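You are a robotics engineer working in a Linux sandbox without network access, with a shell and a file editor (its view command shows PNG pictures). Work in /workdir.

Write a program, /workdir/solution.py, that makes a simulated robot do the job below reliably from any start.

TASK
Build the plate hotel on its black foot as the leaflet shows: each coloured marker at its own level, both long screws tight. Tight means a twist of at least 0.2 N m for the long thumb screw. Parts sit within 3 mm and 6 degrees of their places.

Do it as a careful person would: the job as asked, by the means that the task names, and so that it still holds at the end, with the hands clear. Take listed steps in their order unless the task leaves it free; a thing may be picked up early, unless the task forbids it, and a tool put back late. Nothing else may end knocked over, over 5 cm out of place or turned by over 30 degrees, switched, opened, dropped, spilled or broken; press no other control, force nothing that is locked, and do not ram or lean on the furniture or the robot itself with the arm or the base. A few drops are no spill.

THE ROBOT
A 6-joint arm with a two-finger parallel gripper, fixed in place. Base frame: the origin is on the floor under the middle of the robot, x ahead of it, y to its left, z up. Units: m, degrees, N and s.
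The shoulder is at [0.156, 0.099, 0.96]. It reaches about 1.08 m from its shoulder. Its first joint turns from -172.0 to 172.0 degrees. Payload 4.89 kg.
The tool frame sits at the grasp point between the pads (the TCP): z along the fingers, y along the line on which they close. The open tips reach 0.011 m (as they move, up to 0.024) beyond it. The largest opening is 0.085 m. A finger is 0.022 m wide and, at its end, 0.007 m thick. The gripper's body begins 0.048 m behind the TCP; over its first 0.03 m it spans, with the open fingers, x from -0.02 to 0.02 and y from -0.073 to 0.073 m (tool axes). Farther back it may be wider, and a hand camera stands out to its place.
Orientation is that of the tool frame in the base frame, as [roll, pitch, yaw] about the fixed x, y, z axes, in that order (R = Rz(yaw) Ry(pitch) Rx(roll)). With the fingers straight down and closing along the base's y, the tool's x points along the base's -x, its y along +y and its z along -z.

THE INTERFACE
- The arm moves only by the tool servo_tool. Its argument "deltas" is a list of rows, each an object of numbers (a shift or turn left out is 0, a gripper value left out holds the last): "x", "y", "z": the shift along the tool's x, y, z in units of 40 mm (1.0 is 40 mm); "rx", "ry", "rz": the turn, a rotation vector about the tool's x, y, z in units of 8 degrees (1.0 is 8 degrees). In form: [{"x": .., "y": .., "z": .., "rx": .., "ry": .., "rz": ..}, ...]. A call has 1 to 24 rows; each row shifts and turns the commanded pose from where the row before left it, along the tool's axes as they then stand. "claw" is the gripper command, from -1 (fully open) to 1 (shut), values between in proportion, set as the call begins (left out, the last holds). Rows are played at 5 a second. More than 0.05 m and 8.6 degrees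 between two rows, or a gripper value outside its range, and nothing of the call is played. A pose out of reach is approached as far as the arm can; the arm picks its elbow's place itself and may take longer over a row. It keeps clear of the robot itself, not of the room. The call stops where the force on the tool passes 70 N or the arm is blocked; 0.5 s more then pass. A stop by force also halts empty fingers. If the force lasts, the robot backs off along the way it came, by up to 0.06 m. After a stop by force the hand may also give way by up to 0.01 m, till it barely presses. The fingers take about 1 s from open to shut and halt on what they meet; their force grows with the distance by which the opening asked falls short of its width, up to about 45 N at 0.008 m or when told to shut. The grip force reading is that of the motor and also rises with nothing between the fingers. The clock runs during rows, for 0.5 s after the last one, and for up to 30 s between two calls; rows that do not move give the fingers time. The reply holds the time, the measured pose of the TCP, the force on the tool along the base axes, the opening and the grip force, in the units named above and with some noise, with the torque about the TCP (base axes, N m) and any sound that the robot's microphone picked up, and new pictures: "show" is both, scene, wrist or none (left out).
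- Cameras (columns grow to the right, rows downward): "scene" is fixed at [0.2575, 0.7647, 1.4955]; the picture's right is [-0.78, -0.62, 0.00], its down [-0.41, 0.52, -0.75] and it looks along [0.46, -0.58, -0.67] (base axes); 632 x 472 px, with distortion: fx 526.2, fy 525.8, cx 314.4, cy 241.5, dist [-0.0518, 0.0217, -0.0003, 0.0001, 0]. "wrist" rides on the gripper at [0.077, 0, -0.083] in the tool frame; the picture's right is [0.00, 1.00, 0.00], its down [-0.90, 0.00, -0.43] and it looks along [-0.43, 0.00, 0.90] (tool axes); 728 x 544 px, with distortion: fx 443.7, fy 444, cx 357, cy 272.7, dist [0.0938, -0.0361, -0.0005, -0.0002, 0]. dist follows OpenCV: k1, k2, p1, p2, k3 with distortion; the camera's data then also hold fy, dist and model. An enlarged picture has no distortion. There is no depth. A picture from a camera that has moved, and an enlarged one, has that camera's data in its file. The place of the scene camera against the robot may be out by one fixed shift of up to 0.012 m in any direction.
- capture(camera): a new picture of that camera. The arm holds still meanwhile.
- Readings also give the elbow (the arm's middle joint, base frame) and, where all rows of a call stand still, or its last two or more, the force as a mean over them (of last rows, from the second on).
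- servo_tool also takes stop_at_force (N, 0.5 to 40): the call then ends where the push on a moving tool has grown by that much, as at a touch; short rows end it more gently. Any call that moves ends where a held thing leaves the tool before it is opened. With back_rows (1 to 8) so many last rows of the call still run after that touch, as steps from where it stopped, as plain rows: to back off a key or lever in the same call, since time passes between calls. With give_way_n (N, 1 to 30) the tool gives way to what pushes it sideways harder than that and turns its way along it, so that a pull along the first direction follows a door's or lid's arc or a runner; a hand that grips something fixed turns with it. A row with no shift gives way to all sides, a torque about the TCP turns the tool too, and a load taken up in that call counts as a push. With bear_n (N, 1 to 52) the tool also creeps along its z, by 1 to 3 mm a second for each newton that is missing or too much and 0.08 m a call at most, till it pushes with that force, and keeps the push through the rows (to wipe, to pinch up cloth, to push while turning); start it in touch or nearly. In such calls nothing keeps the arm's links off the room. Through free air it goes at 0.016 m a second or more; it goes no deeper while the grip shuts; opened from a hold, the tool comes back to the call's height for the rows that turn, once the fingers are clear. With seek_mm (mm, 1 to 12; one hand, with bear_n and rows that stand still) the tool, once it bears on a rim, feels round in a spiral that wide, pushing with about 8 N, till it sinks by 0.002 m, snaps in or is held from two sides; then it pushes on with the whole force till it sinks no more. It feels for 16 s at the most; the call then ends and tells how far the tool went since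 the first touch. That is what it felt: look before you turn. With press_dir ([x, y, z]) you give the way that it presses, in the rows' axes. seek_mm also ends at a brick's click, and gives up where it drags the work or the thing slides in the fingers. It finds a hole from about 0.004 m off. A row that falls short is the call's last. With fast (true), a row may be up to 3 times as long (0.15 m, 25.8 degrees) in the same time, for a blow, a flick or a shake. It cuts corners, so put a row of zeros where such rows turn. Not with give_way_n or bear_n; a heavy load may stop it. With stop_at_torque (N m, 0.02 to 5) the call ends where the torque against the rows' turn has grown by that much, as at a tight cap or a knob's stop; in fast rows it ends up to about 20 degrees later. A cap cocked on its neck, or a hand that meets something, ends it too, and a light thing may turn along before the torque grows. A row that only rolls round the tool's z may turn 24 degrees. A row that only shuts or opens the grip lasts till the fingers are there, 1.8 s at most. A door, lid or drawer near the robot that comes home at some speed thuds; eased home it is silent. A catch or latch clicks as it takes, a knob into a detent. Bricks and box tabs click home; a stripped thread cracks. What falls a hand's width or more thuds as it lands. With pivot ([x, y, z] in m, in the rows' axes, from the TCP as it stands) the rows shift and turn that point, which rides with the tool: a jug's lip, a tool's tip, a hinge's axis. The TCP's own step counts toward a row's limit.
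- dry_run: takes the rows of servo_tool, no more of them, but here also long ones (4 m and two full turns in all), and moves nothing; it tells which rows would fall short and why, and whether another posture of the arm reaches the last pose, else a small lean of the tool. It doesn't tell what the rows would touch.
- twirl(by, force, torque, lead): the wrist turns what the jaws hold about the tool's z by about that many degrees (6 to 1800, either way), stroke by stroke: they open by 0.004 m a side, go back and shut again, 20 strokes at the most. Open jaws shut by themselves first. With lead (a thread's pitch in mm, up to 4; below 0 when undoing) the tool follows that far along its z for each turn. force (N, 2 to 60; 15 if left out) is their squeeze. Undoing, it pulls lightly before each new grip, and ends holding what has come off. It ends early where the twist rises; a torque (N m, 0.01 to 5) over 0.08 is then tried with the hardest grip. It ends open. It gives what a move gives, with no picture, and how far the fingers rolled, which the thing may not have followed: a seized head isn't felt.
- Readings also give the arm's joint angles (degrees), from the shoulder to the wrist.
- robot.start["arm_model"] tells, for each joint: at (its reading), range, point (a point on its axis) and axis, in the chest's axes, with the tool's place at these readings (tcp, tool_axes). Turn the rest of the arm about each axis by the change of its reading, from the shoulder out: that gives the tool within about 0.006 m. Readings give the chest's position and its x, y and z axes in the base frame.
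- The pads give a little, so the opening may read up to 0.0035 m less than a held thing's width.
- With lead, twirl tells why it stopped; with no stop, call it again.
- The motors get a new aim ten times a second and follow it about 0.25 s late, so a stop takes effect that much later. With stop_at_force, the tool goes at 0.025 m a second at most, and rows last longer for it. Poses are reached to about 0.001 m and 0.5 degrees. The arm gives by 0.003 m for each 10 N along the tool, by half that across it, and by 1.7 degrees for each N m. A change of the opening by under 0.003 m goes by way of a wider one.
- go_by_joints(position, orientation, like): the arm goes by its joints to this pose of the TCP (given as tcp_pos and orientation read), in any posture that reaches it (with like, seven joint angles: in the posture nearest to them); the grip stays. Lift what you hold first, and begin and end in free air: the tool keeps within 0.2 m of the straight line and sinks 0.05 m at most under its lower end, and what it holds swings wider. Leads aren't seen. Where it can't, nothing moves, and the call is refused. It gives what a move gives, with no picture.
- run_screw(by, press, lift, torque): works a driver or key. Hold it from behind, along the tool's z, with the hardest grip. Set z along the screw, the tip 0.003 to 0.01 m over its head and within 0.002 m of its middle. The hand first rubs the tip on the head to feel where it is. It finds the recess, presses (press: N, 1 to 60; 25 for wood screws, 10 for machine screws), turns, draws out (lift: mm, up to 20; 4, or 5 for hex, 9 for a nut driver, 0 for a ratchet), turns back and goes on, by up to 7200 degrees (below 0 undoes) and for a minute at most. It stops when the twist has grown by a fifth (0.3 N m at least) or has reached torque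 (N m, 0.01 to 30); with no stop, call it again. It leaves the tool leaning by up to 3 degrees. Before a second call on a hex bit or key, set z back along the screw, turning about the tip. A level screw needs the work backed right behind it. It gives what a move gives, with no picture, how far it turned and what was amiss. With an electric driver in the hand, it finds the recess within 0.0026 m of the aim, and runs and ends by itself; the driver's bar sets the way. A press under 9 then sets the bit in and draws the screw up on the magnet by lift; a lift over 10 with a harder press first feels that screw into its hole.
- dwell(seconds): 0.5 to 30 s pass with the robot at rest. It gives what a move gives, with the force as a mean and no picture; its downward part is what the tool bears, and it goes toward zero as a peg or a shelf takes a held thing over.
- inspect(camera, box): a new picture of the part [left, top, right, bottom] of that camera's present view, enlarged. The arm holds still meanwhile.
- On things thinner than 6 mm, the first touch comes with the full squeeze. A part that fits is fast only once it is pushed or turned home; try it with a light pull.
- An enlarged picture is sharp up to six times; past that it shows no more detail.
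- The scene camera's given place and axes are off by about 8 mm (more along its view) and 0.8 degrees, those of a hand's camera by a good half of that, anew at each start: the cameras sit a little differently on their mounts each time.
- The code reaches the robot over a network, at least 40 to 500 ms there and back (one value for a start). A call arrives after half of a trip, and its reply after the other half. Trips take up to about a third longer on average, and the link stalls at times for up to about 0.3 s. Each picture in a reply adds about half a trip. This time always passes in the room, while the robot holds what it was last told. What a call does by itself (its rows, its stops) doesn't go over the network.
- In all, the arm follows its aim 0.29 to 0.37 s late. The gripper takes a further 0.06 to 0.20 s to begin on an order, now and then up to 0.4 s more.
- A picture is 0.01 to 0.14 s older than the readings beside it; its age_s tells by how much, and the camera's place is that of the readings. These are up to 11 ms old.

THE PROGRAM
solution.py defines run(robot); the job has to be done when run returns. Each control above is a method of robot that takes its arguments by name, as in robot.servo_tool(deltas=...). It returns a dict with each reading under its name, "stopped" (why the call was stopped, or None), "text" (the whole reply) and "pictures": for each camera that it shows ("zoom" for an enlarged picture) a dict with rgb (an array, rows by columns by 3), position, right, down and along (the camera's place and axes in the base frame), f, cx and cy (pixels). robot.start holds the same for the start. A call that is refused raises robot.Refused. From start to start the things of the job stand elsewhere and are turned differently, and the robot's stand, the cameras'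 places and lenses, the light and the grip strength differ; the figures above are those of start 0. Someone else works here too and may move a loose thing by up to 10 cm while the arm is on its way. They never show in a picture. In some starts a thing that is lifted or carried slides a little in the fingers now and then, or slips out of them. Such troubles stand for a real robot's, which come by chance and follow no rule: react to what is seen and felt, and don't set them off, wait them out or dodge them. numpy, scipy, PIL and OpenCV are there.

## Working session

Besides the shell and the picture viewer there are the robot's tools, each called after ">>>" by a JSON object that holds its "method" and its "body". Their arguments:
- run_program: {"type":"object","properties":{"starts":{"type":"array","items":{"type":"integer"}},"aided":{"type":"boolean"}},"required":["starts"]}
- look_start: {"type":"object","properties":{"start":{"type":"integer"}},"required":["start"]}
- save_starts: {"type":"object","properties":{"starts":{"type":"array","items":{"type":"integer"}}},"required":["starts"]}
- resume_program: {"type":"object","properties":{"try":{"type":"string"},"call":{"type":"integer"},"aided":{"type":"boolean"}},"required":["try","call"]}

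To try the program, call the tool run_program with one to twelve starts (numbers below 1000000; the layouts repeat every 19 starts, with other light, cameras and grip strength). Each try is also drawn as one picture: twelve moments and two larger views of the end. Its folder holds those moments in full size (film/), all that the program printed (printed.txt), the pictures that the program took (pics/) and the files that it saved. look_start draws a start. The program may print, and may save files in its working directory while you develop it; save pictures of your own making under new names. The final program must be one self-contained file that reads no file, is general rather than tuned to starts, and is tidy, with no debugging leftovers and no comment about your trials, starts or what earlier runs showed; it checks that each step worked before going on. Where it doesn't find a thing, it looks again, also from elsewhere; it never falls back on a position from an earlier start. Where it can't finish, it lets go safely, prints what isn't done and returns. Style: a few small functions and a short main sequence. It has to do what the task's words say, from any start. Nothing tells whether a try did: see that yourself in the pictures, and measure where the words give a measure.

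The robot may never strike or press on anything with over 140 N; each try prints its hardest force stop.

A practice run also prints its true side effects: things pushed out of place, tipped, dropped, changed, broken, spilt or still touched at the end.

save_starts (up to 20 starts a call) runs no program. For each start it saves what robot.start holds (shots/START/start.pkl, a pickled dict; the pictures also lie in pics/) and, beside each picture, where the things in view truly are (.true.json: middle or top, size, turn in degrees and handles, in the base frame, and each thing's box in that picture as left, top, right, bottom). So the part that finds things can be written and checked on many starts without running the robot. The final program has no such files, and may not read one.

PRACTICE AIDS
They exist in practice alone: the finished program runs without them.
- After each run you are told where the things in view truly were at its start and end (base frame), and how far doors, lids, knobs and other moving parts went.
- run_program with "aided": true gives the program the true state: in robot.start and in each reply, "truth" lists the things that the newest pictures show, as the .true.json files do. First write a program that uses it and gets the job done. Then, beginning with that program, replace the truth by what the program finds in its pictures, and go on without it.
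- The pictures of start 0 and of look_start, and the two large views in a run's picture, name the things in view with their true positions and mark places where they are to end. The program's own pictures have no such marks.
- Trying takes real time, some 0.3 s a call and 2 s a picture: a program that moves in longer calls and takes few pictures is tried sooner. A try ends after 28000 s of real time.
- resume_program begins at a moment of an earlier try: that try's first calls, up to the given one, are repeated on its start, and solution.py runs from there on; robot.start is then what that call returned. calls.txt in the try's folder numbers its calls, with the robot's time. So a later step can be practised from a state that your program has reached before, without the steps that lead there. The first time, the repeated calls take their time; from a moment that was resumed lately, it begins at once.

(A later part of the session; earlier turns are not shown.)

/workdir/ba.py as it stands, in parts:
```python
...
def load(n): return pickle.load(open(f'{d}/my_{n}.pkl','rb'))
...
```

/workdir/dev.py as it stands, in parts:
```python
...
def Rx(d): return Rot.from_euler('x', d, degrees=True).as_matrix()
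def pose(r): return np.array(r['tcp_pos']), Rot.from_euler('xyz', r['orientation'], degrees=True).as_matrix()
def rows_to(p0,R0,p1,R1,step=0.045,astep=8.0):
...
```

```bash
mkdir -p /workdir/src && cd /workdir/src && cat > 1_shapes.py <<'E'
"""Builds the plate hotel, guided by the hand camera.

Lengths are in mm and angles in degrees. A pose is a 4x4 matrix. The frame of a stacked part
lies under the middle of its back bar, with x along the bar and y along the shelf arms.
"""
from collections import namedtuple
from functools import lru_cache
from itertools import product

import cv2
import numpy as np
from numpy.linalg import inv, norm
from scipy.ndimage import map_coordinates
from scipy.spatial import ConvexHull
from scipy.spatial.transform import Rotation

LEVEL_COLOURS = ("red", "yellow", "green", "blue", "purple")  # the leaflet's order, bottom to top
HUES = dict(red=33, yellow=78, green=167, teal=222, blue=249, purple=292)
BENCH_HEIGHT = 740  # nominal; measured anew on the foot


class Trouble(Exception):
    """A step did not work."""


# ---------------------------------------------------------------- poses

def pose(x=0.0, y=0.0, z=0.0, rx=0.0, ry=0.0, rz=0.0):
    matrix = np.eye(4)
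    matrix[:3, :3] = Rotation.from_euler("xyz", [rx, ry, rz], degrees=True).as_matrix()
    matrix[:3, 3] = x, y, z
    return matrix


def nudge(step):
    """The pose for a shift and a rotation vector."""
    matrix = np.eye(4)
    matrix[:3, :3] = cv2.Rodrigues(np.radians(step[3:]))[0]
    matrix[:3, 3] = step[:3]
    return matrix


def offset(start, end):
    """The shift and rotation vector that lead from one pose to another, in the axes of the first."""
    step = inv(start) @ end
    return np.r_[step[:3, 3], Rotation.from_matrix(step[:3, :3]).as_rotvec(degrees=True)]


def moved(matrix, points):
    return np.asarray(points) @ matrix[:3, :3].T + matrix[:3, 3]


def raised(matrix, height):
    return pose(z=height) @ matrix


def apart(a, b):
    return norm(a[:3, 3] - b[:3, 3])


DOWN = pose(ry=180)


# ---------------------------------------------------------------- shapes

def box(x0, x1, y0, y1, z0, z1):
    return np.array(list(product((x0, x1), (y0, y1), (z0, z1))), float)


def ring(x, y, z, radius, count=16):
    angle = np.arange(count) * 2 * np.pi / count
    return np.c_[x + radius * np.cos(angle), y + radius * np.sin(angle), np.full(count, z)]


def rod(x, y, *profile):
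    """A round body from (height, radius) pairs."""
    return np.vstack([ring(x, y, z, radius) for z, radius in profile])


def pair(corners, axis=0):
    """A body and its mirror image."""
    return [corners, corners * np.where(np.arange(3) == axis, -1, 1)]


class Shape:
    """A union of convex bodies, with the way it looks and the ways to take it."""

    def __init__(self, bodies, tone=None, seen=None, spots=(), pits=(), grasps=(), makeshift=()):
        self.bodies, self.corners = bodies, np.vstack(bodies)
        self.planes = [np.unique(ConvexHull(body).equations.round(4), axis=0) for body in bodies]
        self.middle = (self.corners.min(0) + self.corners.max(0)) / 2
        self.tone = tone  # what sets it off from its surroundings: "white", "dark" or a hue
        self.seen = seen or bodies  # the bodies that make up its outline
        self.spots, self.pits = spots, pits  # round marks with less, and with more, of that tone
        self.grasps, self.makeshift = grasps, makeshift

    def distance(self, points):
        return np.min([(points @ p[:, :3].T + p[:, 3]).max(1) for p in self.planes], 0)

    @lru_cache(None)
    def surface(self):
        points = [self.corners]
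        for body, planes in zip(self.bodies, self.planes):
            axes = [np.linspace(a, b, int((b - a) / 5) + 2) for a, b in zip(body.min(0), body.max(0))]
            grid = np.stack(np.meshgrid(*axes), -1).reshape(-1, 3)
            depth = (grid @ planes[:, :3].T + planes[:, 3]).max(1)
            points.append(grid[(depth < 0.05) & (depth > -3)])
        return np.vstack(points)


def tip_reach(opening):
    """How far the fingertips stand beyond the TCP."""
    return np.sqrt(57.5 ** 2 - (opening / 2 - 5.7) ** 2) - 33.3


@lru_cache(None)
def hand(opening):
    """The gripper and its camera in the tool frame; the first six bodies are the fingers."""
    side, tip = opening / 2, tip_reach(opening)
    pad = box(-11, 11, side, side + 7.5, tip - 38, tip)
    link = np.vstack([box(-7, 7, side + 7, side + 12, tip - 6, tip - 5),
                      box(-8, 8, side + 7, side + 19, tip - 42, tip - 41)])
    knuckle = np.vstack([box(-17, 17, side + 1, side + 31, tip - 42, tip - 40), box(-21, 21, 12, 70, -62, -55)])
    return Shape(pair(pad, 1) + pair(link, 1) + pair(knuckle, 1) + [
        box(-40, 40, -66, 66, -95, -50), rod(0, 0, (-80, 50), (-200, 50)),
        box(-64, -30, -30, 30, -134, -80), box(40, 116, -24, 24, -125, -73)])


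Grasp = namedtuple("Grasp", "pose width opening cost")


def grasps(tips, width, turns, cost=0, at=(0, 0)):
    """Grasps from above at a point, with the fingertips at (lean, ahead, height) for each turn of the hand."""
    return [Grasp(pose(*at, rz=turn) @ pose(-side * ahead, 0, height, ry=side * lean) @ DOWN
                  @ pose(z=-tip_reach(width)), width, width + play, cost + lean / 10 + (12 - play) / 2)
            for (lean, ahead, height), turn, play in product(tips, turns, (12, 6))
            for side in ((1, -1) if lean else (1,))]


def bar_grasps(leans):
    tips = [(lean, 0, 2 + 11 * np.sin(np.radians(lean))) for lean in leans]
    return [g for x in (0, -10, 10) for g in grasps(tips, 44, (0, 180), abs(x) / 5, (x, 0))]


SPINS = range(0, 360, 15)
PINS = pair(rod(41, -9, (0, 4), (17, 4), (21, 2)))
FOOT_BODY = [box(-74.6, 74.6, -33.8, 127.4, 0, 5), box(-51, 51, -22, 22, 5, 16), *pair(box(29, 51, 22, 118, 5, 16))]
FOOT = Shape(FOOT_BODY + [pin + (0, 0, 16) for pin in PINS], "dark", FOOT_BODY, pits=pair(ring(27, 7, 16, 4.2)),
             spots=pair(ring(64, -17, 6.5, 4.4)) + pair(ring(64, 113, 6.5, 4.4)))
SHELF = Shape([box(-51, 51, -22, 22, 0, 14), box(-48, -24, -48, -22, 0, 14), *pair(box(29, 51, 22, 157, 0, 14)),
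               *pair(box(46, 51, 46, 157, 14, 18))], "white",
              [box(-51, 51, -22, 22, 13.9, 14), box(-48, -24, -48, -22, 13.9, 14),
               *pair(box(29, 51, 22, 157, 13.9, 14)), *pair(box(46, 51, 46, 157, 17.9, 18))],
              spots=[*pair(ring(41, -9, 14, 4.5)), *pair(ring(27, 7, 14, 4.3)), ring(-36, -37, 14, 4.5)],
              grasps=bar_grasps((0, 15, 30)))
SPACER_BODY = [box(-51, 51, -22, 22, 0, 22), *pair(box(29, 51, 22, 44, 18, 22))]
SPACER = Shape(SPACER_BODY + [pin + (0, 0, 22) for pin in PINS], "dark", SPACER_BODY, pits=pair(ring(27, 7, 22, 4.2)),
               grasps=bar_grasps((0, 15, 30, 42)),
               makeshift=[g for x in (-41, 41) for g in grasps([(0, 0, 24), (30, 5, 29.5), (45, 5, 32)],
                                                               8, range(0, 360, 30), 5, (x, -9))])
HEAD = Shape([box(-51, 51, -22, 22, 0, 14)], "teal", spots=pair(ring(27, 7, 14, 4.2)), grasps=bar_grasps((0, 15, 30)),
             makeshift=grasps([(30, 0, 7.5), (42, 0, 9.5)], 44, (0, 180), 5))
MARKERS = {colour: Shape([rod(0, 0, (0, 7.5), (14, 7.5), (15, 6.6)), rod(0, 0, (-10, 2.8), (-8.5, 4), (0, 4))], colour,
                         grasps=grasps([(0, 0, 2.5), (20, 0, 6)], 15, SPINS),
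                         makeshift=grasps([(35, -3, 4.7), (45, -1.8, 4.7), (90, 6, 7.5), (135, 1.2, 6.2)], 15, SPINS))
           for colour in LEVEL_COLOURS}
KNOB = rod(0, 0, (6, 12.3), (7, 13), (20, 13), (21, 12.3))
SCREW = Shape([KNOB, rod(0, 0, (0, 7.5), (6, 7.5)), rod(0, 0, (-180, 2.5), (0, 2.5))], "dark", [KNOB],
              grasps=grasps([(60, 9, 8.5)], 26, SPINS))
RACK = Shape([box(-86, 86, -20, 20, 0, 16), box(-87, 87, -23, 23, 0, 4)], "dark",
             pits=[ring(x, 0, 16, 4.5) for x in range(-66, 67, 33)])
STAND = Shape([box(-50, 50, -20, 20, 0, 50), box(-51, 51, -23, 23, 0, 4)], "dark")
LEAFLET = Shape([np.vstack([box(-220, 220, 250, 260, 0, 1), box(-220, 220, 350, 360, 270, 280)])])  # in the foot's frame


E
cat > 2_arm.py <<'E'
# ---------------------------------------------------------------- the arm

SHOULDER = np.array([60.0, 0.0, 960.0])
STRETCH = 806  # from the shoulder to the fourth joint, with the elbow still a little bent


def posture(tool):
    """The arm for a tool pose: its turn, the reach and height of the fourth joint, and the three wrist angles."""
    wrist = tool[:3, 3] - 242 * tool[:3, 2] - SHOULDER
    turn = np.degrees(np.arctan2(wrist[1], wrist[0]) - np.arcsin(134 / max(norm(wrist[:2]), 134)))
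    back = pose(rz=-turn)
    angles = Rotation.from_matrix((back @ tool @ DOWN)[:3, :3]).as_euler("YXZ", degrees=True)
    joint = moved(back, wrist) - moved(pose(ry=angles[0]), (100, 0, 0))
    return np.r_[turn, joint[0], joint[2], angles]


def tool_pose(turn, reach, height, pitch, swing, roll):
    return (pose(*SHOULDER, rz=turn) @ pose(reach, 134, height, ry=pitch) @ pose(100, rx=swing)
            @ pose(z=-242, rz=roll) @ DOWN)


def in_reach(tool):
    _, reach, height, pitch, swing, roll = posture(tool)
    return (reach > 180 and np.hypot(reach, height) <= STRETCH + 0.1
            and -80 < pitch < 55 and abs(swing) < 66 and abs(roll) < 168)


def link_balls(tool):
    """Centres of balls of radius 65 that cover the wrist and the forearm."""
    turn, reach, height, pitch, swing, _ = posture(tool)
    base = pose(*SHOULDER, rz=turn)
    wrist = base @ pose(reach, 0, height, ry=pitch)
    length = np.hypot(reach, height)
    rise = np.arctan2(height, reach) + np.arccos(min((length ** 2 + 425 ** 2 - 392 ** 2) / (850 * length), 1))
    forearm = np.linspace((reach, 0, height), (425 * np.cos(rise), 0, 425 * np.sin(rise)), 7)
    return np.vstack([moved(base, forearm), moved(wrist, [(0, -15, 0), (0, 65, 0), (-15, 134, 0), (50, 134, 0)]),
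                      moved(tool, [(0, 0, -200), (0, 0, -260)])])


def effort(start, end):
    """About how many seconds the arm takes from one tool pose to another."""
    return np.max(np.abs(posture(end) - posture(start)) / (16, 220, 220, 40, 40, 40))


def sweep(start, end):
    """Tool poses along an even change of posture, a row apart."""
    count = int(np.max(np.abs(end - start) / (2.6, 40, 40, 6, 6, 7))) + 1
    return [tool_pose(*between) for between in np.linspace(start, end, count + 1)[1:]]


class Arm:
    """The robot's controls in poses and millimetres."""

    def __init__(self, robot):
        self.robot = robot
        self.read(robot.start)
        self.aim = self.at

    def read(self, reply):
        self.at = pose(*1000 * np.array(reply["tcp_pos"]), *reply["orientation"])
        self.opening = 1000 * reply["opening"]
        return reply

    def follow(self, path, pace=48.0, opening=None, **options):
        """Goes straight from pose to pose, at most pace mm a row. False if the move was stopped."""
        rows = []
        if opening is not None:
            options["claw"] = float(np.clip(1 - opening / 42.5, -1, 1))
        for goal in path:
            whole = offset(self.aim, goal)
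            count = int(max(norm(whole[:3]) / pace, norm(whole[3:]) / min(pace / 3, 8.4))) + 1
            stops = [self.aim @ nudge(whole * k / count) for k in range(count + 1)]
            rows += [offset(a, b) / (40, 40, 40, 8, 8, 8) for a, b in zip(stops, stops[1:])]
            self.aim = goal
        for first in range(0, len(rows), 24):
            deltas = [dict(zip(("x", "y", "z", "rx", "ry", "rz"), row.tolist())) for row in rows[first:first + 24]]
            if self.read(self.robot.servo_tool(deltas=deltas, **options))["stopped"]:
                self.aim = self.at
                return False
        return True

    def settle(self, goal):
        """Creeps to a pose until the readings agree with it."""
        for _ in range(3):
            if not self.follow([goal], 5) or apart(self.at, goal) < 0.5:
                break
            self.aim = self.at

    def grip(self, opening):
        self.follow([self.aim], opening=opening)


E
cat > 3_vision.py <<'E'
# ---------------------------------------------------------------- seeing

class View:
    """A picture of the hand camera. All views share the camera's mount, which calibration refines."""

    mount = pose(77, 0, -83, ry=-25.5) @ pose(rz=90)

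    def __init__(self, picture, tool, opening):
        self.tool, self.tones = tool, {}
        self.lens = np.array([[picture["f"], 0, picture["cx"]], [0, picture["fy"], picture["cy"]], [0, 0, 1]])
        rgb = cv2.undistort(picture["rgb"], self.lens, np.array(picture["dist"])).astype(np.float32) + 1
        grey = rgb.mean(2, keepdims=True)
        self.rgb = rgb / np.median((rgb / grey).reshape(-1, 3), 0) / np.median(grey)
        fingers = self.draw([moved(tool, body) for body in hand(round(opening)).bodies[:6]])
        self.clear = cv2.erode(1 - fingers, np.ones((15, 15)), borderValue=0)

    @property
    def eye(self):
        return (self.tool @ self.mount)[:3, 3]

    def project(self, points):
        rays = moved(inv(self.tool @ self.mount), points) @ self.lens.T
        return np.clip(rays[..., :2] / np.maximum(rays[..., 2:], 1), -3000, 3000)

    def ray(self, pixel):
        direction = (self.tool @ self.mount)[:3, :3] @ inv(self.lens) @ np.r_[pixel, 1]
        return direction / norm(direction)

    def draw(self, bodies):
        return paint([self.project(body) for body in bodies], self.rgb.shape[:2])

    def shows(self, points):
        return sample(self.clear, self.project(points), 0) > 0

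    def tone(self, name):
        """How white, how dark or how much of a hue each pixel is."""
        if name not in self.tones:
            red, green, blue = self.rgb.transpose(2, 0, 1)
            if name in HUES:
                chroma = (red - green) / 2 ** 0.5 + 1j * (red + green - 2 * blue) / 6 ** 0.5
                chroma = chroma * np.exp(-1j * np.radians(HUES[name]))
                image = np.maximum(chroma.real - 2 * abs(chroma.imag), 0)
            else:
                image = np.log(red + green + blue + 1.2) * (1 if name == "white" else -1)
            self.tones[name] = cv2.GaussianBlur(image.astype(np.float32), (0, 0), 0.7)
        return self.tones[name]


def paint(polygons, size):
    mask = np.zeros(size, np.uint8)
    for corners in polygons:
        cv2.fillConvexPoly(mask, cv2.convexHull(np.round(corners * 16).astype(np.int32)), 1, shift=4)
    return mask


def sample(image, pixels, order=1):
    return map_coordinates(image, [pixels[..., 1], pixels[..., 0]], order=order)


def outline(shape, where, view, hiding=()):
    """Points of a shape's visible outline, and for each the way in the picture in which its tone fades."""
    cover = view.draw([moved(where, body) for body in shape.seen])
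    free = view.clear & (1 - view.draw(hiding))
    points, normals = [], []
    for bodies, sign, outer in ((shape.seen, 1, True), (shape.spots, -1, False), (shape.pits, 1, False)):
        for body in bodies:
            pixels = view.project(moved(where, body))
            first = cv2.convexHull(pixels.astype(np.float32), returnPoints=False).ravel()
            second = np.roll(first, -1)
            sides = pixels[second] - pixels[first]
            lengths = norm(sides, axis=1) + 1e-9
            run = np.r_[0, np.cumsum(lengths)]
            steps = np.interp(np.arange(1, run[-1], np.clip(run[-1] / 40, 2, 6)), run, np.arange(len(run)))
            side = steps.astype(int)
            along = body[first[side]] + (steps - side)[:, None] * (body[second[side]] - body[first[side]])
            outward = sign * sides[side][:, ::-1] * (1, -1) / lengths[side, None]
            pixels = view.project(moved(where, along))
            keep = sample(free, pixels, 0) > 0
            if outer:
                keep &= sample(cover, pixels + 2.5 * outward, 0) == 0
            points.append(along[keep])
            normals.append(outward[keep])
    return np.vstack(points), np.vstack(normals)


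def edge_offsets(image, pixels, normals, reach):
    """How far along each normal the nearest clear fall of the image lies, and whether there is one."""
    steps = np.arange(-reach - 1, reach + 1.01, 0.25)
    profile = sample(image, pixels[:, None] + steps[:, None] * normals[:, None])
    fall = profile[:, :-6] - profile[:, 6:]
    peak = (fall[:, 1:-1] >= fall[:, :-2]) & (fall[:, 1:-1] >= fall[:, 2:]) & (fall[:, 1:-1] > 0.022)
    merit = peak * np.sqrt(np.abs(fall[:, 1:-1])) / (1 + (steps[4:-4] / reach) ** 2)
    return steps[4:-4][merit.argmax(1)], peak.any(1)


def fit(shape, guess, views, freedom, reach=8, calibrate=False, hiding=()):
    """Moves a shape until its outline lies on the edges in the views.

    The freedom is the expected error along and about the shape's axes. Returns the pose and the
    share of the outline that agrees with the pictures.
    """
    spread = np.r_[freedom, np.array([6, 6, 6, 0.5, 0.5, 0.5]) * calibrate] + 1e-4
    nudges = [nudge(step) for step in np.eye(6) * 0.01]
    where, total, agreed = guess, np.zeros(12), 0
    for span in np.geomspace(reach, 1.5, 6).round(0):
        slopes, misses, found = [], [], []
        for view in views:
            points, normals = outline(shape, where, view, hiding)
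            pixels = view.project(moved(where, points))
            camera = view.tool @ view.mount
            trials = [where @ n for n in nudges] + [camera @ inv(n) @ inv(camera) @ where for n in nudges]
            slopes.append(np.stack([((view.project(moved(t, points)) - pixels) * normals).sum(1) for t in trials], 1))
            miss, seen = edge_offsets(view.tone(shape.tone), pixels, normals, span)
            misses.append(miss)
            found.append(seen)
        slopes, misses, found = 100 * np.vstack(slopes), np.concatenate(misses), np.concatenate(found)
        if found.sum() < 12:
            return guess, 0.0
        step = np.zeros(12)
        for scale in np.geomspace(span, span / 4, 5):
            weighted = slopes.T * found / (1 + ((misses - slopes @ step) / scale) ** 2) / 4
            step = np.linalg.solve(weighted @ slopes + np.diag(spread ** -2), weighted @ misses - total / spread ** 2)
        where, total = where @ nudge(step[:6]), total + step
        if calibrate:
            View.mount = View.mount @ nudge(step[6:])
        agreed = np.mean(found & (abs(misses - slopes @ step) < 1.2))
    return where, agreed


def contours(image, floor):
    """The blurred directions of an image's edges, much alike for weak and strong ones."""
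    slope = np.dstack(np.gradient(image))
    return cv2.GaussianBlur((slope / (norm(slope, axis=2, keepdims=True) + floor)).astype(np.float32), (0, 0), 1.2)


def matches(shape, view, centre, radius):
    """Likely poses of a shape that stands upright near a point, best first, as (score, pose)."""
    cell, level = 2.5, centre[2] + np.vstack(shape.seen)[:, 2].mean()
    half = int(norm(np.ptp(shape.corners, axis=0)) / 2 / cell) + 8
    line = np.arange(-half - int(radius / cell), half + int(radius / cell) + 1) * cell
    grid = np.stack(np.meshgrid(centre[0] + line, centre[1] + line, level), -1)[:, :, 0]
    pixels = view.project(grid)
    edges = contours(sample(view.tone(shape.tone), pixels), 0.03)
    edges *= cv2.erode(sample(view.clear, pixels, 0), np.ones((5, 5)))[..., None]
    turns = [pose(*centre, rz=turn) @ pose(*-shape.middle[:2]) for turn in range(0, 360, 5)]
    scores = []
    for where in turns:
        flat = [view.eye + (body - view.eye) * (level - view.eye[2]) / (body[:, 2:] - view.eye[2])
                for body in (moved(where, body) for body in [*shape.seen, *shape.spots])]
        flat = [(body[:, :2] - centre[:2]) / cell + half for body in flat]
        size = (2 * half + 1,) * 2
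        mask = paint(flat[:len(shape.seen)], size) > paint(flat[len(shape.seen):], size)
        template = contours(mask.astype(np.float32), 0.03)
        scores.append(cv2.matchTemplate(edges, template, cv2.TM_CCORR) / (template ** 2).sum())
    best, turn = np.max(scores, 0), np.argmax(scores, 0)
    peaks = np.argwhere((best == cv2.dilate(best, np.ones((9, 9)))) & (best > 0.2))
    hits = [(best[v, u], pose(line[half + u], line[half + v]) @ turns[turn[v, u]]) for v, u in peaks]
    return sorted(hits, key=lambda hit: -hit[0])


E
cat > ../lib.py <<'E'
import glob,pickle,json,sys,time
exec(''.join(open(f).read() for f in sorted(glob.glob('/workdir/src/[0-9]_*.py'))))
np.set_printoptions(precision=1,suppress=True,linewidth=170)
def p6(T): return np.r_[T[:3,3],Rotation.from_matrix(T[:3,:3]).as_euler('xyz',degrees=True)]
def tool_of(r): return pose(*1000*np.array(r['tcp_pos']),*r['orientation'])
def show(view,items,k=1):
    im=np.clip(view.rgb[:,:,::-1]*130,0,255).astype(np.uint8).copy()
    im[view.clear==0]//=2
    im=cv2.resize(im,None,fx=k,fy=k,interpolation=cv2.INTER_CUBIC)
    for shape,T,*txt in items:
        P,N=outline(shape,T,view); uv=view.project(moved(T,P))
        if not len(P): continue
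        m,f=edge_offsets(view.tone(shape.tone),uv,N,2)
        for p,ok in zip((uv+.5)*k-.5,f&(abs(m)<1.2)): cv2.circle(im,tuple(p.round().astype(int).tolist()),k//2,(0,255,0) if ok else (0,0,255),-1)
        if txt: cv2.putText(im,str(txt[0]),tuple((uv.mean(0)*k).astype(int).tolist()),0,0.45,(0,255,255),1)
    return im
def tile(ims,cols,name='/workdir/v/m.png'):
    h,w=max(i.shape[0] for i in ims),max(i.shape[1] for i in ims)
    ims=[cv2.copyMakeBorder(i,0,h-i.shape[0],0,w-i.shape[1],cv2.BORDER_CONSTANT) for i in ims]
    ims+=[ims[0]*0]*(-len(ims)%cols)
    cv2.imwrite(name,np.vstack([np.hstack(ims[i:i+cols]) for i in range(0,len(ims),cols)]))
E
cd ..; cat > t1.py <<'E'
from lib import *
d=pickle.load(open('shots/0/start.pkl','rb')); T=tool_of(d); print(posture(T), p6(tool_pose(*posture(T))))
w=d['pictures']['wrist']; print((T@View.mount).round(3).tolist(), w['right'],w['down'],w['along'])
ims=[]
for s in (0,1,4,10):
    d=pickle.load(open(f'shots/{s}/start.pkl','rb')); v=View(d['pictures']['wrist'],tool_of(d),85)
    r=v.ray((364,272)); c=v.eye+r*(740-v.eye[2])/r[2]; items=[]
    for nm in 'FOOT SHELF SPACER HEAD RACK STAND'.split():
        sh=globals()[nm]; t=time.time(); M=matches(sh,v,c,400); t1=time.time()-t; out=[]
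        for sc,W in M[:7]:
            sc2,W=(matches(sh,v,np.r_[moved(W,sh.middle)[:2],740],15)or[(0,W)])[0]
            W2,q=fit(sh,W,[v],(10,10,3,.5,.5,10))
            out.append((round(float(sc),2),round(float(sc2),2),round(float(q),2)))
            if q>.55: items.append((sh,W2,f'{nm} {q:.2f}'))
        print(s,nm,len(M),out,round(t1,1),round(time.time()-t,1))
    ims.append(show(v,items))
tile(ims,2)
E
python3 t1.py
```

```text
[-44.1 263.4 405.6  -0.    0.   44.1] [ 414.3 -156.5 1123.6 -180.     0.  -180. ]
[[-0.0, 0.903, 0.431, 337.3], [1.0, 0.0, -0.0, -156.5], [-0.0, 0.431, -0.903, 1206.6], [0.0, 0.0, 0.0, 1.0]] [ 0.  1. -0.] [ 0.9 -0.   0.4] [ 0.4 -0.  -0.9]
0 FOOT 164 [(0.87, 0.91, 0.97), (0.58, 0.57, 0.42), (0.52, 0.51, 0.47), (0.5, 0.5, 0.37), (0.49, 0.5, 0.12), (0.48, 0.51, 0.39), (0.48, 0.49, 0.19)] 0.8 1.8
0 SHELF 213 [(0.86, 0.86, 0.98), (0.84, 0.88, 0.91), (0.72, 0.73, 0.98), (0.69, 0.65, 0.37), (0.59, 0.68, 0.91), (0.57, 0.57, 0.25), (0.57, 0.56, 0.16)] 0.6 1.7
0 SPACER 220 [(1.31, 1.83, 0.92), (0.88, 0.89, 0.3), (0.87, 0.79, 0.25), (0.86, 0.81, 0.3), (0.85, 0.84, 0.19), (0.83, 0.84, 0.15), (0.82, 0.76, 0.32)] 1.3 1.9
0 HEAD 3 [(1.46, 1.37, 0.84), (0.49, 0.51, 0.16), (0.47, 0.63, 0.36)] 1.2 1.4
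0 RACK 188 [(1.03, 1.04, 0.28), (1.03, 1.04, 0.29), (1.03, 1.05, 0.3), (1.02, 1.04, 0.28), (1.01, 1.03, 0.29), (1.01, 1.02, 0.26), (1.0, 1.03, 0.98)] 0.7 1.5
0 STAND 168 [(1.65, 1.08, 0.55), (0.89, 0.94, 0.24), (0.88, 0.93, 0.21), (0.85, 0.89, 0.43), (0.83, 0.93, 0.17), (0.83, 0.9, 0.15), (0.82, 0.91, 0.15)] 1.1 1.7
1 FOOT 145 [(1.09, 1.08, 0.98), (0.67, 0.67, 0.31), (0.64, 0.64, 0.22), (0.61, 0.61, 0.28), (0.59, 0.58, 0.21), (0.57, 0.57, 0.19), (0.57, 0.55, 0.23)] 0.7 1.7
1 SHELF 193 [(0.67, 0.66, 0.97), (0.64, 0.57, 0.91), (0.56, 0.5, 0.73), (0.53, 0.54, 0.12), (0.52, 0.52, 0.51), (0.52, 0.51, 0.19), (0.51, 0.5, 0.16)] 0.7 1.8
1 SPACER 232 [(1.58, 1.77, 0.83), (1.32, 1.7, 0.94), (0.86, 0.88, 0.28), (0.83, 0.84, 0.2), (0.79, 0.7, 0.31), (0.77, 0.78, 0.12), (0.77, 0.8, 0.44)] 1.3 2.0
1 HEAD 4 [(0.46, 0.44, 1.0), (0.37, 0.37, 0.27), (0.34, 0.36, 0.0), (0.2, 0.0, 0.0)] 1.1 1.5
1 RACK 180 [(1.25, 1.28, 0.91), (1.12, 1.14, 0.41), (1.07, 1.13, 0.9), (0.82, 0.75, 0.24), (0.81, 0.87, 0.26), (0.8, 0.79, 0.4), (0.78, 0.86, 0.22)] 0.6 1.4
1 STAND 206 [(1.43, 1.18, 0.3), (1.37, 1.2, 0.51), (0.81, 0.78, 0.54), (0.79, 0.5, 0.25), (0.78, 0.72, 0.45), (0.76, 0.74, 0.45), (0.74, 0.84, 0.26)] 1.1 1.7
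4 FOOT 166 [(1.1, 1.08, 0.87), (0.69, 0.71, 0.31), (0.65, 0.67, 0.31), (0.64, 0.64, 0.17), (0.61, 0.59, 0.24), (0.59, 0.6, 0.12), (0.58, 0.68, 0.33)] 0.7 1.6
4 SHELF 223 [(0.71, 0.71, 0.93), (0.68, 0.66, 0.21), (0.65, 0.63, 0.22), (0.64, 0.64, 0.97), (0.62, 0.62, 0.21), (0.62, 0.61, 0.22), (0.58, 0.58, 0.97)] 0.6 1.7
4 SPACER 274 [(1.32, 1.47, 0.92), (1.25, 1.43, 0.99), (1.03, 1.21, 0.39), (0.98, 1.05, 0.36), (0.88, 1.3, 0.98), (0.88, 0.91, 0.26), (0.87, 0.86, 0.33)] 1.3 1.9
4 HEAD 0 [] 1.1 1.1
4 RACK 227 [(1.28, 1.31, 0.92), (1.14, 1.15, 0.39), (0.92, 0.87, 0.43), (0.86, 0.95, 0.27), (0.84, 0.83, 0.49), (0.81, 0.9, 0.3), (0.79, 0.9, 0.3)] 0.6 1.4
4 STAND 223 [(1.16, 0.92, 0.41), (1.15, 1.18, 0.48), (1.08, 0.94, 0.75), (0.92, 0.92, 0.39), (0.87, 0.85, 0.23), (0.83, 0.81, 0.67), (0.83, 0.84, 0.65)] 1.1 1.7
10 FOOT 180 [(1.42, 1.41, 0.7), (0.61, 0.62, 0.36), (0.57, 0.57, 0.32), (0.55, 0.54, 0.26), (0.55, 0.54, 0.32), (0.52, 0.47, 0.33), (0.51, 0.51, 0.15)] 0.7 1.6
10 SHELF 274 [(0.89, 0.84, 0.78), (0.83, 0.77, 0.94), (0.66, 0.62, 0.4), (0.62, 0.64, 0.14), (0.62, 0.7, 0.79), (0.61, 0.61, 0.09), (0.6, 0.58, 0.19)] 0.7 1.7
10 SPACER 277 [(1.53, 1.78, 1.0), (1.52, 1.47, 0.9), (1.15, 1.46, 0.96), (1.13, 0.89, 0.25), (0.98, 0.94, 0.25), (0.98, 1.19, 0.3), (0.92, 0.93, 0.33)] 1.3 1.8
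10 HEAD 0 [] 1.1 1.1
10 RACK 229 [(1.07, 0.92, 0.31), (0.97, 0.96, 0.33), (0.94, 0.66, 0.77), (0.87, 0.88, 0.55), (0.85, 0.85, 0.26), (0.83, 0.8, 0.19), (0.81, 0.82, 0.5)] 0.6 1.4
10 STAND 220 [(1.37, 1.53, 0.69), (1.16, 1.44, 0.93), (1.16, 1.14, 0.46), (1.16, 1.16, 0.41), (1.02, 1.17, 0.24), (0.93, 1.0, 0.6), (0.92, 0.99, 0.41)] 1.1 1.7
```

View /workdir/v/m.png

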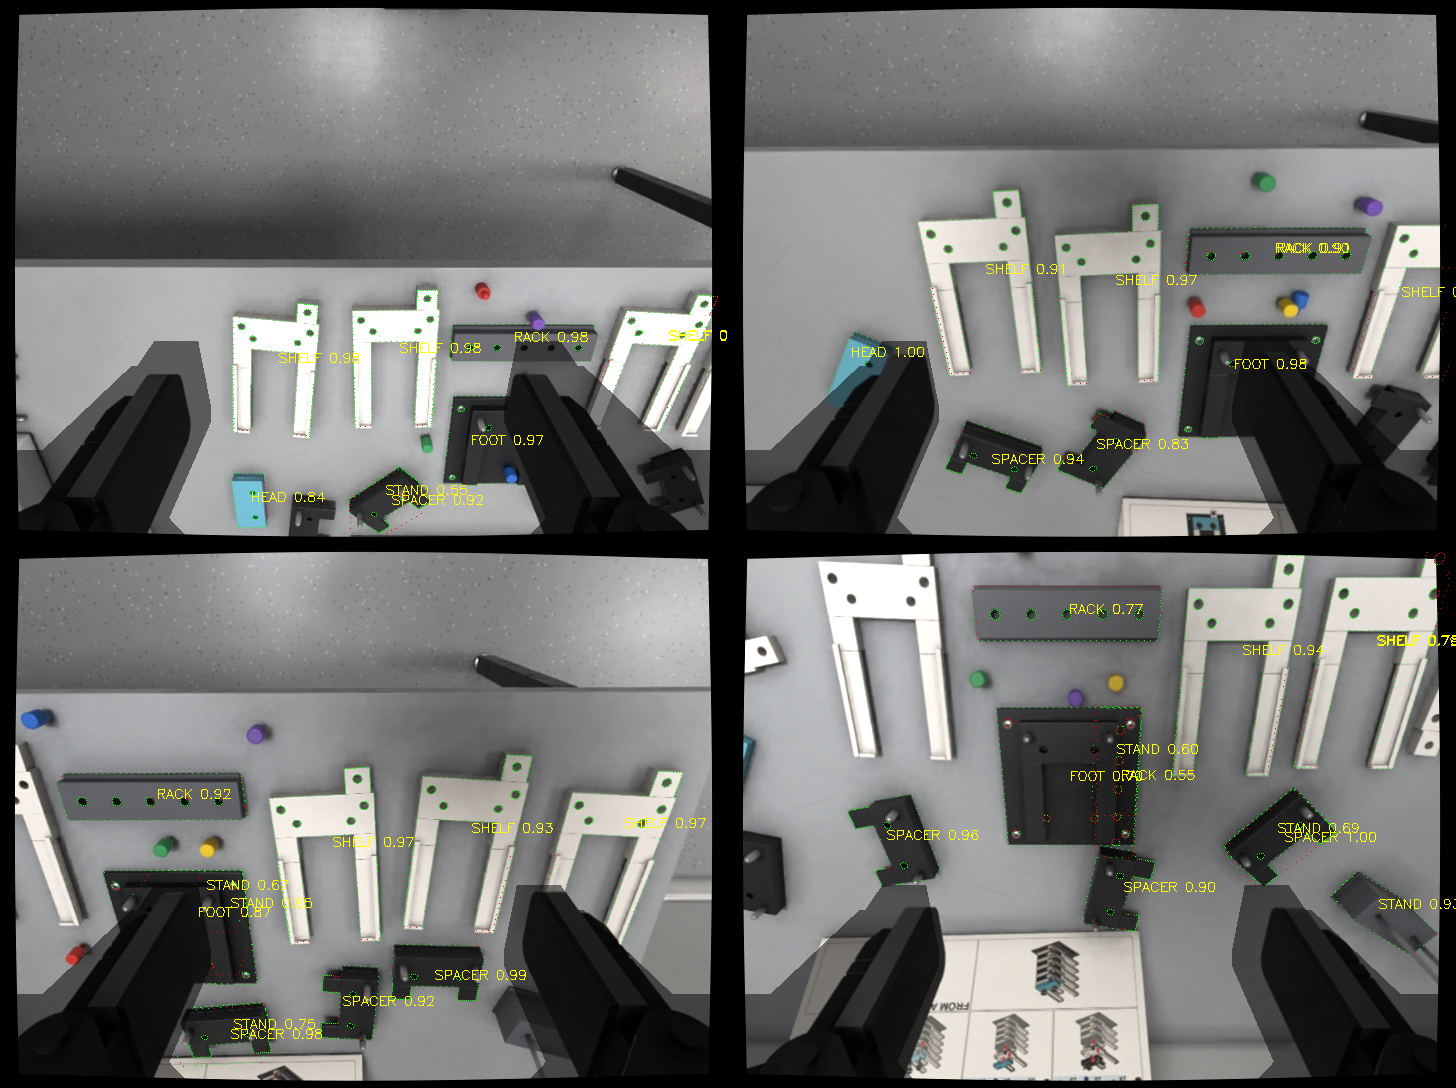

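```bash
cd /workdir/src; df -h /workdir | tail -1; python3 - <<'E'
s=open('3_vision.py').read()
s=s.replace('''        self.lens = np.array([[picture["f"], 0, picture["cx"]], [0, picture["fy"], picture["cy"]], [0, 0, 1]])
        rgb = cv2.undistort(picture["rgb"], self.lens, np.array(picture["dist"])).astype(np.float32) + 1
''','''        lens = np.array([[picture["f"], 0, picture["cx"]], [0, picture["fy"], picture["cy"]], [0, 0, 1]])
        self.lens = lens * (1.05, 1.05, 1)
        rgb = cv2.undistort(picture["rgb"], lens, np.array(picture["dist"]), None, self.lens).astype(np.float32) + 1
''')
open('3_vision.py','w').write(s)
E
cat > 4_cell.py <<'E'
# ---------------------------------------------------------------- moving among the things

class Thing:
    def __init__(self, shape, where):
        self.shape, self.pose, self.placed = shape, where, False

    @property
    def middle(self):
        return moved(self.pose, self.shape.middle)

    def surface(self):
        return moved(self.pose, self.shape.surface())


class Cell:
    """The arm, what it holds and what is known of the things on the bench."""

    def __init__(self, robot):
        self.arm, self.things, self.bench = Arm(robot), [], BENCH_HEIGHT
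        self.foot = self.held = self.in_hand = None

    def all(self, shape):
        return [thing for thing in self.things if thing.shape is shape]

    def cloud(self, without=None):
        others = [thing for thing in self.things if thing is not self.held and thing is not without]
        return np.vstack([np.zeros((1, 3))] + [thing.surface() for thing in others])

    def gaps(self, shape, where, cloud):
        """Distances from a shape to the points near it; just -1 if it dips into the bench."""
        corners = moved(where, shape.corners)
        if corners[:, 2].min() < self.bench + 0.8:
            return np.array([-1.0])
        near = cloud[((cloud > corners.min(0) - 25) & (cloud < corners.max(0) + 25)).all(1)]
        return np.r_[shape.distance(moved(inv(where), near)), 25]

    def robot_gaps(self, tool, opening, cloud):
        """Distances from the hand and the arm to the points near them; just -1 for a pose out of reach."""
        if not in_reach(tool):
            return np.array([-1.0])
        balls = link_balls(tool)
        tall = cloud[cloud[:, 2] > balls[:, 2].min() - 90]
        return np.r_[self.gaps(hand(round(opening)), tool, cloud), balls[:, 2].min() - self.bench - 65,
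                     cdist(balls, tall).min(initial=90) - 65]

    def room(self, tool, opening, cloud):
        """The least room round the robot and what it holds."""
        gaps = self.robot_gaps(tool, opening, cloud)
        return min(gaps.min(), self.gaps(self.held.shape, tool @ self.in_hand, cloud).min() if self.held else 25)

    def travel(self, goal, opening=None):
        """Goes to a tool pose, over as low a way as leaves room all round."""
        cloud, width = self.cloud(), max(self.arm.opening, opening or 0)
        hanging = -moved(self.arm.aim @ self.in_hand, self.held.shape.corners)[:, 2].min() + self.arm.aim[2, 3] \
            if self.held else 25
        for height in self.bench + 55 + hanging + np.arange(0, 400, 25):
            start, end = (lifted(tool, height) for tool in (self.arm.aim, goal))
            across = sweep(start, end)
            if all(self.room(tool, width, cloud) > 16 for tool in across[:-1]):
                break
        else:
            raise Trouble("there is no free way for the arm")
        path = sweep(posture(self.arm.aim), start) + across + sweep(end, posture(goal))
        if not self.arm.follow(eased(path), opening=opening):
            raise Trouble("the arm was stopped on its way")

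    def snap(self):
        reply = self.arm.read(self.arm.robot.capture(camera="wrist"))
        return View(reply["pictures"]["wrist"], self.arm.at, self.arm.opening)

    def look(self, target, distance, unlike=(), pitches=(25, 10, -5), turns=range(0, 360, 30)):
        """Pictures a point from a free place, and from another side than the views that it is to be unlike."""
        cloud, options = self.cloud(), []
        others = cloud[norm(cloud - target, axis=1) > 30] - target
        for turn, pitch in product(turns, pitches):
            tool = pose(ry=pitch, rz=turn) @ DOWN
            camera = tool @ View.mount
            sight = camera[:3, :3] @ (0, -0.1, 0.995)
            tool[:3, 3] = target - distance * sight - camera[:3, 3]
            likeness = max([0.85] + [sight @ (target - view.eye) / norm(target - view.eye) for view in unlike])
            if in_reach(tool):
                options.append((effort(self.arm.aim, tool) + (25 - pitch) / 15 + 100 * likeness, tool, sight))
        for _, tool, sight in sorted(options, key=lambda option: option[0]):
            depth = np.clip(-others @ sight, 0, distance)
            if self.room(tool, 85, cloud) > 20 and norm(others + depth[:, None] * sight, axis=1).min() > 10:
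                self.travel(tool, None if self.held else 85)
                return self.snap()
        raise Trouble("there is no place to look from")


E
python3 - <<'E'
s=open('2_arm.py').read()
s=s.replace('''def sweep(start, end):
    """Tool poses along an even change of posture, a row apart."""
    count = int(np.max(np.abs(end - start) / (2.6, 40, 40, 6, 6, 7))) + 1
''','''def lifted(tool, height):
    """The posture with the tool at least that high, drawn in as far as the arm's length asks."""
    turn, reach, level, *angles = posture(tool)
    level = min(level + max(height - tool[2, 3], 0), STRETCH - 30)
    return np.r_[turn, min(reach, np.sqrt(STRETCH ** 2 - level ** 2)), level, angles]


def eased(path):
    """The path with its last stretch in ever shorter rows."""
    before = path[max(len(path) - 2, 0)]
    return path[:-1] + [before @ nudge(share * offset(before, path[-1])) for share in (0.55, 0.85, 1)]


def sweep(start, end):
    """Tool poses along an even change of posture, a row apart."""
    count = int(np.ceil(np.max(np.abs(end - start) / (2.6, 40, 40, 6, 6, 7)) - 0.001))
''')
open('2_arm.py','w').write(s)
s=open('1_shapes.py').read()
s=s.replace("from scipy.spatial.transform","from scipy.spatial.distance import cdist\nfrom scipy.spatial.transform")
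open('1_shapes.py','w').write(s)
s=open('4_cell.py').read()
s=s.replace("path = sweep(posture(self.arm.aim), start) + across","path = [self.arm.aim] + sweep(posture(self.arm.aim), start) + across")
open('4_cell.py','w').write(s)
E
cd ..; cat > devtail.py <<'E'


# ======== development logging (not part of the final program)
import pickle as _pickle, time as _time, traceback as _tb
np.set_printoptions(precision=1, suppress=True, linewidth=170)
def p6(T): return np.r_[T[:3,3],Rotation.from_matrix(T[:3,:3]).as_euler('xyz',degrees=True)]
class _Logged:
    def __init__(s, robot):
        s._r, s.start, s.Refused, s.log, s.notes = robot, robot.start, robot.Refused, [], []
    def __getattr__(s, name):
        def call(**kw):
            r = getattr(s._r, name)(**kw)
            e = {k: v for k, v in r.items() if k != 'pictures'}
            e['pics'] = {c: {k: v for k, v in p.items() if k != 'rgb'} for c, p in (r.get('pictures') or {}).items()}
            e.update(call=name, kw=kw, mount=View.mount.copy()); s.log.append(e)
            if r.get('stopped'): print(f'   [{len(s.log)}] t={r.get("t")} stopped:', r['stopped'], r.get('ft_force'))
            return r
        return call
_run = run
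def run(robot):
    global LOG
    LOG = _Logged(robot); t0 = _time.time()
    try: _run(LOG)
    except Exception: print(_tb.format_exc())
    finally:
        _pickle.dump(LOG.log, open('log.pkl', 'wb')); print('calls', len(LOG.log), 'sim', LOG.log[-1].get('t'), 'real', round(_time.time() - t0), 'cpu', round(_time.process_time()))
E
cat > exp.py <<'E'
def run(robot):
    cell=Cell(robot)
    c=np.array([720,-40,740.]); v=cell.look(c,620)
    fits=[fit(FOOT,W,[v],(10,10,3,.5,.5,10)) for _,W in matches(FOOT,v,c,300)[:4]]
    F,q=max(fits,key=lambda f:f[1]); print('foot',p6(F),q)
    cell.things+=[Thing(FOOT,F),Thing(LEAFLET,F)]
    for x in (480,170,-130,-420): cell.look(moved(F,(x,0,0)),620)
    cell.things+=[Thing(Shape([box(-520,-340,60,260,0,210)]),F)]
    vs=[]
    for turn,pitch in ((-90,0),(0,-15),(90,0),(150,25)):
        try: vs.append(cell.look(moved(F,(0,20,16)),290,turns=(turn,turn-15,turn+15),pitches=(pitch,)))
        except Trouble as e: print(turn,e)
    F,q=fit(FOOT,F,vs+[v],(10,10,5,.01,.01,3),24,True); print('cal',p6(F),q,p6(View.mount))
    robot.inspect(camera='scene',box=[0,0,632,472]) if 0 else None
    cell.look(moved(F,(0,300,130)),520,pitches=(-30,-20),turns=(0,))
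E
cat > build.sh <<'E'
#!/bin/bash
cd /workdir; cat src/[0-9]_*.py $1 devtail.py > solution.py; python3 -c "import ast;ast.parse(open('/workdir/solution.py').read())"
E
chmod +x build.sh; ./build.sh exp.py
```

```text
/dev/vda        252G  1.8G   80G   3% /
```

>>> {"method": "run_program", "body": {"starts": [0,1,2], "aided": true}}

```text
start 0: the program ran to its end; ended at 5 s after 2 calls; force stops 0; side effects: none; picture: runs/012_start0/film.png
truly, at the start (base frame, m): red level marker middle [0.573, -0.008, 0.752], turned -19.0 degrees; hotel shelf middle [0.677, 0.209, 0.749], turned -94.0 degrees; spacer block middle [0.932, 0.165, 0.761], turned 45.0 degrees; yellow level marker middle [0.701, 0.062, 0.752], turned -20.0 degrees; hotel shelf middle [0.673, -0.107, 0.749], turned -89.0 degrees; spacer block middle [0.927, -0.105, 0.761], turned -47.0 degrees; green level marker middle [0.808, -0.057, 0.752], turned 114.0 degrees; hotel shelf middle [0.69, 0.34, 0.749], turned -92.0 degrees; spacer block middle [0.89, 0.304, 0.761], turned -152.0 degrees; blue level marker middle [0.859, 0.063, 0.757], turned -141.0 degrees; hotel shelf middle [0.687, -0.257, 0.749], turned -96.0 degrees; spacer block middle [0.981, -0.224, 0.761], turned -7.0 degrees; purple level marker middle [0.61, 0.058, 0.752], turned 147.0 degrees; hotel shelf middle [0.725, 0.498, 0.749], turned -73.0 degrees; head block middle [0.933, -0.314, 0.747], turned -1.0 degrees; long thumb screw middle [0.93, 0.493, 0.846], turned -107.0 degrees
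truly, at the end (base frame, m): red level marker middle [0.573, -0.008, 0.752], turned -19.0 degrees; hotel shelf middle [0.677, 0.209, 0.749], turned -94.0 degrees; spacer block middle [0.932, 0.165, 0.761], turned 45.0 degrees; yellow level marker middle [0.701, 0.062, 0.752], turned -20.0 degrees; hotel shelf middle [0.673, -0.107, 0.749], turned -89.0 degrees; spacer block middle [0.927, -0.105, 0.761], turned -47.0 degrees; green level marker middle [0.808, -0.057, 0.752], turned 114.0 degrees; hotel shelf middle [0.69, 0.34, 0.749], turned -92.0 degrees; spacer block middle [0.89, 0.304, 0.761], turned -152.0 degrees; blue level marker middle [0.859, 0.063, 0.757], turned -141.0 degrees; hotel shelf middle [0.687, -0.257, 0.749], turned -96.0 degrees; spacer block middle [0.981, -0.224, 0.761], turned -7.0 degrees; purple level marker middle [0.61, 0.058, 0.752], turned 147.0 degrees; hotel shelf middle [0.725, 0.498, 0.749], turned -73.0 degrees; head block middle [0.933, -0.314, 0.747], turned -1.0 degrees; long thumb screw middle [0.93, 0.493, 0.846], turned -107.0 degrees
Traceback (most recent call last):
  File "solution.py", line 570, in run
    try: _run(LOG)
         ~~~~^^^^^
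  File "solution.py", line 535, in run
    c=np.array([720,-40,740.]); v=cell.look(c,620)
                                  ~~~~~~~~~^^^^^^^
  File "solution.py", line 529, in look
    return self.snap()
           ~~~~~~~~~^^
  File "solution.py", line 510, in snap
    reply = self.arm.read(self.arm.robot.capture(camera="wrist"))
  File "solution.py", line 249, in read
    self.at = pose(*1000 * np.array(reply["tcp_pos"]), *reply["orientation"])
                                    ~~~~~^^^^^^^^^^^
KeyError: 'tcp_pos'

calls 2 sim None real 4 cpu 1

start 1: the program ran to its end; ended at 4 s after 2 calls; force stops 0; side effects: none; picture: runs/012_start1/film.png
truly, at the start (base frame, m): red level marker middle [0.756, -0.074, 0.752], turned -115.0 degrees; hotel shelf middle [0.745, 0.16, 0.749], turned -90.0 degrees; spacer block middle [0.921, 0.16, 0.761], turned 162.0 degrees; yellow level marker middle [0.756, 0.02, 0.752], turned 96.0 degrees; hotel shelf middle [0.751, -0.164, 0.749], turned -87.0 degrees; spacer block middle [0.957, -0.171, 0.761], turned 150.0 degrees; green level marker middle [0.625, -0.026, 0.752], turned 107.0 degrees; hotel shelf middle [0.776, 0.278, 0.749], turned -90.0 degrees; spacer block middle [0.99, 0.301, 0.761], turned -99.0 degrees; blue level marker middle [0.756, 0.035, 0.747], turned -96.0 degrees; hotel shelf middle [0.736, -0.294, 0.749], turned -88.0 degrees; spacer block middle [0.975, -0.305, 0.761], turned -116.0 degrees; purple level marker middle [0.648, 0.075, 0.752], turned -136.0 degrees; hotel shelf middle [0.73, 0.421, 0.749], turned -105.0 degrees; head block middle [0.848, -0.449, 0.747], turned -29.0 degrees; long thumb screw middle [0.92, 0.493, 0.846], turned -96.0 degrees
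truly, at the end (base frame, m): red level marker middle [0.756, -0.074, 0.752], turned -115.0 degrees; hotel shelf middle [0.745, 0.16, 0.749], turned -90.0 degrees; spacer block middle [0.921, 0.16, 0.761], turned 162.0 degrees; yellow level marker middle [0.756, 0.02, 0.752], turned 96.0 degrees; hotel shelf middle [0.751, -0.164, 0.749], turned -87.0 degrees; spacer block middle [0.957, -0.171, 0.761], turned 150.0 degrees; green level marker middle [0.625, -0.026, 0.752], turned 107.0 degrees; hotel shelf middle [0.776, 0.278, 0.749], turned -90.0 degrees; spacer block middle [0.99, 0.301, 0.761], turned -99.0 degrees; blue level marker middle [0.756, 0.035, 0.747], turned -96.0 degrees; hotel shelf middle [0.736, -0.294, 0.749], turned -88.0 degrees; spacer block middle [0.975, -0.305, 0.761], turned -116.0 degrees; purple level marker middle [0.648, 0.075, 0.752], turned -136.0 degrees; hotel shelf middle [0.73, 0.421, 0.749], turned -105.0 degrees; head block middle [0.848, -0.449, 0.747], turned -29.0 degrees; long thumb screw middle [0.92, 0.493, 0.846], turned -96.0 degrees
Traceback (most recent call last):
  File "solution.py", line 570, in run
    try: _run(LOG)
         ~~~~^^^^^
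  File "solution.py", line 535, in run
    c=np.array([720,-40,740.]); v=cell.look(c,620)
                                  ~~~~~~~~~^^^^^^^
  File "solution.py", line 529, in look
    return self.snap()
           ~~~~~~~~~^^
  File "solution.py", line 510, in snap
    reply = self.arm.read(self.arm.robot.capture(camera="wrist"))
  File "solution.py", line 249, in read
    self.at = pose(*1000 * np.array(reply["tcp_pos"]), *reply["orientation"])
                                    ~~~~~^^^^^^^^^^^
KeyError: 'tcp_pos'

calls 2 sim None real 4 cpu 1

start 2: the program ran to its end; ended at 5 s after 2 calls; force stops 0; side effects: none; picture: runs/012_start2/film.png
truly, at the start (base frame, m): red level marker middle [0.653, -0.154, 0.748], turned 59.0 degrees; hotel shelf middle [0.626, 0.104, 0.749], turned -90.0 degrees; spacer block middle [0.881, 0.055, 0.761], turned 63.0 degrees; yellow level marker middle [0.543, -0.062, 0.752], turned -1.0 degrees; hotel shelf middle [0.663, -0.215, 0.749], turned -93.0 degrees; spacer block middle [0.851, -0.184, 0.761], turned 6.0 degrees; green level marker middle [0.55, -0.128, 0.752], turned -120.0 degrees; hotel shelf middle [0.636, 0.24, 0.749], turned -81.0 degrees; spacer block middle [0.964, 0.212, 0.761], turned -1.0 degrees; blue level marker middle [0.512, 0.015, 0.752], turned -19.0 degrees; hotel shelf middle [0.658, -0.338, 0.749], turned -91.0 degrees; spacer block middle [0.9, -0.399, 0.761], turned -146.0 degrees; purple level marker middle [0.606, -0.051, 0.758], turned -90.0 degrees; hotel shelf middle [0.645, 0.389, 0.749], turned -90.0 degrees; head block middle [0.721, -0.469, 0.747], turned -35.0 degrees; long thumb screw middle [0.832, 0.435, 0.846], turned -58.0 degrees
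truly, at the end (base frame, m): red level marker middle [0.653, -0.154, 0.748], turned 59.0 degrees; hotel shelf middle [0.626, 0.104, 0.749], turned -90.0 degrees; spacer block middle [0.881, 0.055, 0.761], turned 63.0 degrees; yellow level marker middle [0.543, -0.062, 0.752], turned -1.0 degrees; hotel shelf middle [0.663, -0.215, 0.749], turned -93.0 degrees; spacer block middle [0.851, -0.184, 0.761], turned 6.0 degrees; green level marker middle [0.55, -0.128, 0.752], turned -120.0 degrees; hotel shelf middle [0.636, 0.24, 0.749], turned -81.0 degrees; spacer block middle [0.964, 0.212, 0.761], turned -1.0 degrees; blue level marker middle [0.512, 0.015, 0.752], turned -19.0 degrees; hotel shelf middle [0.658, -0.338, 0.749], turned -91.0 degrees; spacer block middle [0.9, -0.399, 0.761], turned -146.0 degrees; purple level marker middle [0.606, -0.051, 0.758], turned -90.0 degrees; hotel shelf middle [0.645, 0.389, 0.749], turned -90.0 degrees; head block middle [0.721, -0.469, 0.747], turned -35.0 degrees; long thumb screw middle [0.832, 0.435, 0.846], turned -58.0 degrees
Traceback (most recent call last):
  File "solution.py", line 570, in run
    try: _run(LOG)
         ~~~~^^^^^
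  File "solution.py", line 535, in run
    c=np.array([720,-40,740.]); v=cell.look(c,620)
                                  ~~~~~~~~~^^^^^^^
  File "solution.py", line 529, in look
    return self.snap()
           ~~~~~~~~~^^
  File "solution.py", line 510, in snap
    reply = self.arm.read(self.arm.robot.capture(camera="wrist"))
  File "solution.py", line 249, in read
    self.at = pose(*1000 * np.array(reply["tcp_pos"]), *reply["orientation"])
                                    ~~~~~^^^^^^^^^^^
KeyError: 'tcp_pos'

calls 2 sim None real 5 cpu 1
```

```bash
cd /workdir; ls runs
```

```text
002_start0
003_start0
004_start0
005_start9
006_start0
007_start0
008_start1
009_start1
010_start0
012_start0
012_start1
012_start2
```

```bash
cd /workdir; python3 - <<'E'
s=open('src/4_cell.py').read()
s=s.replace('self.arm.robot.capture(camera="wrist")','self.arm.robot.servo_tool(deltas=[{}], show="wrist")')
open('src/4_cell.py','w').write(s)
s=open('devtail.py').read()
s=s.replace("'cpu', round(_time.process_time()))","'cpu', round(_time.process_time()), 'from', round(t0%10000))")
open('devtail.py','w').write(s)
E
./build.sh exp.py
```

```text
(no output)
```

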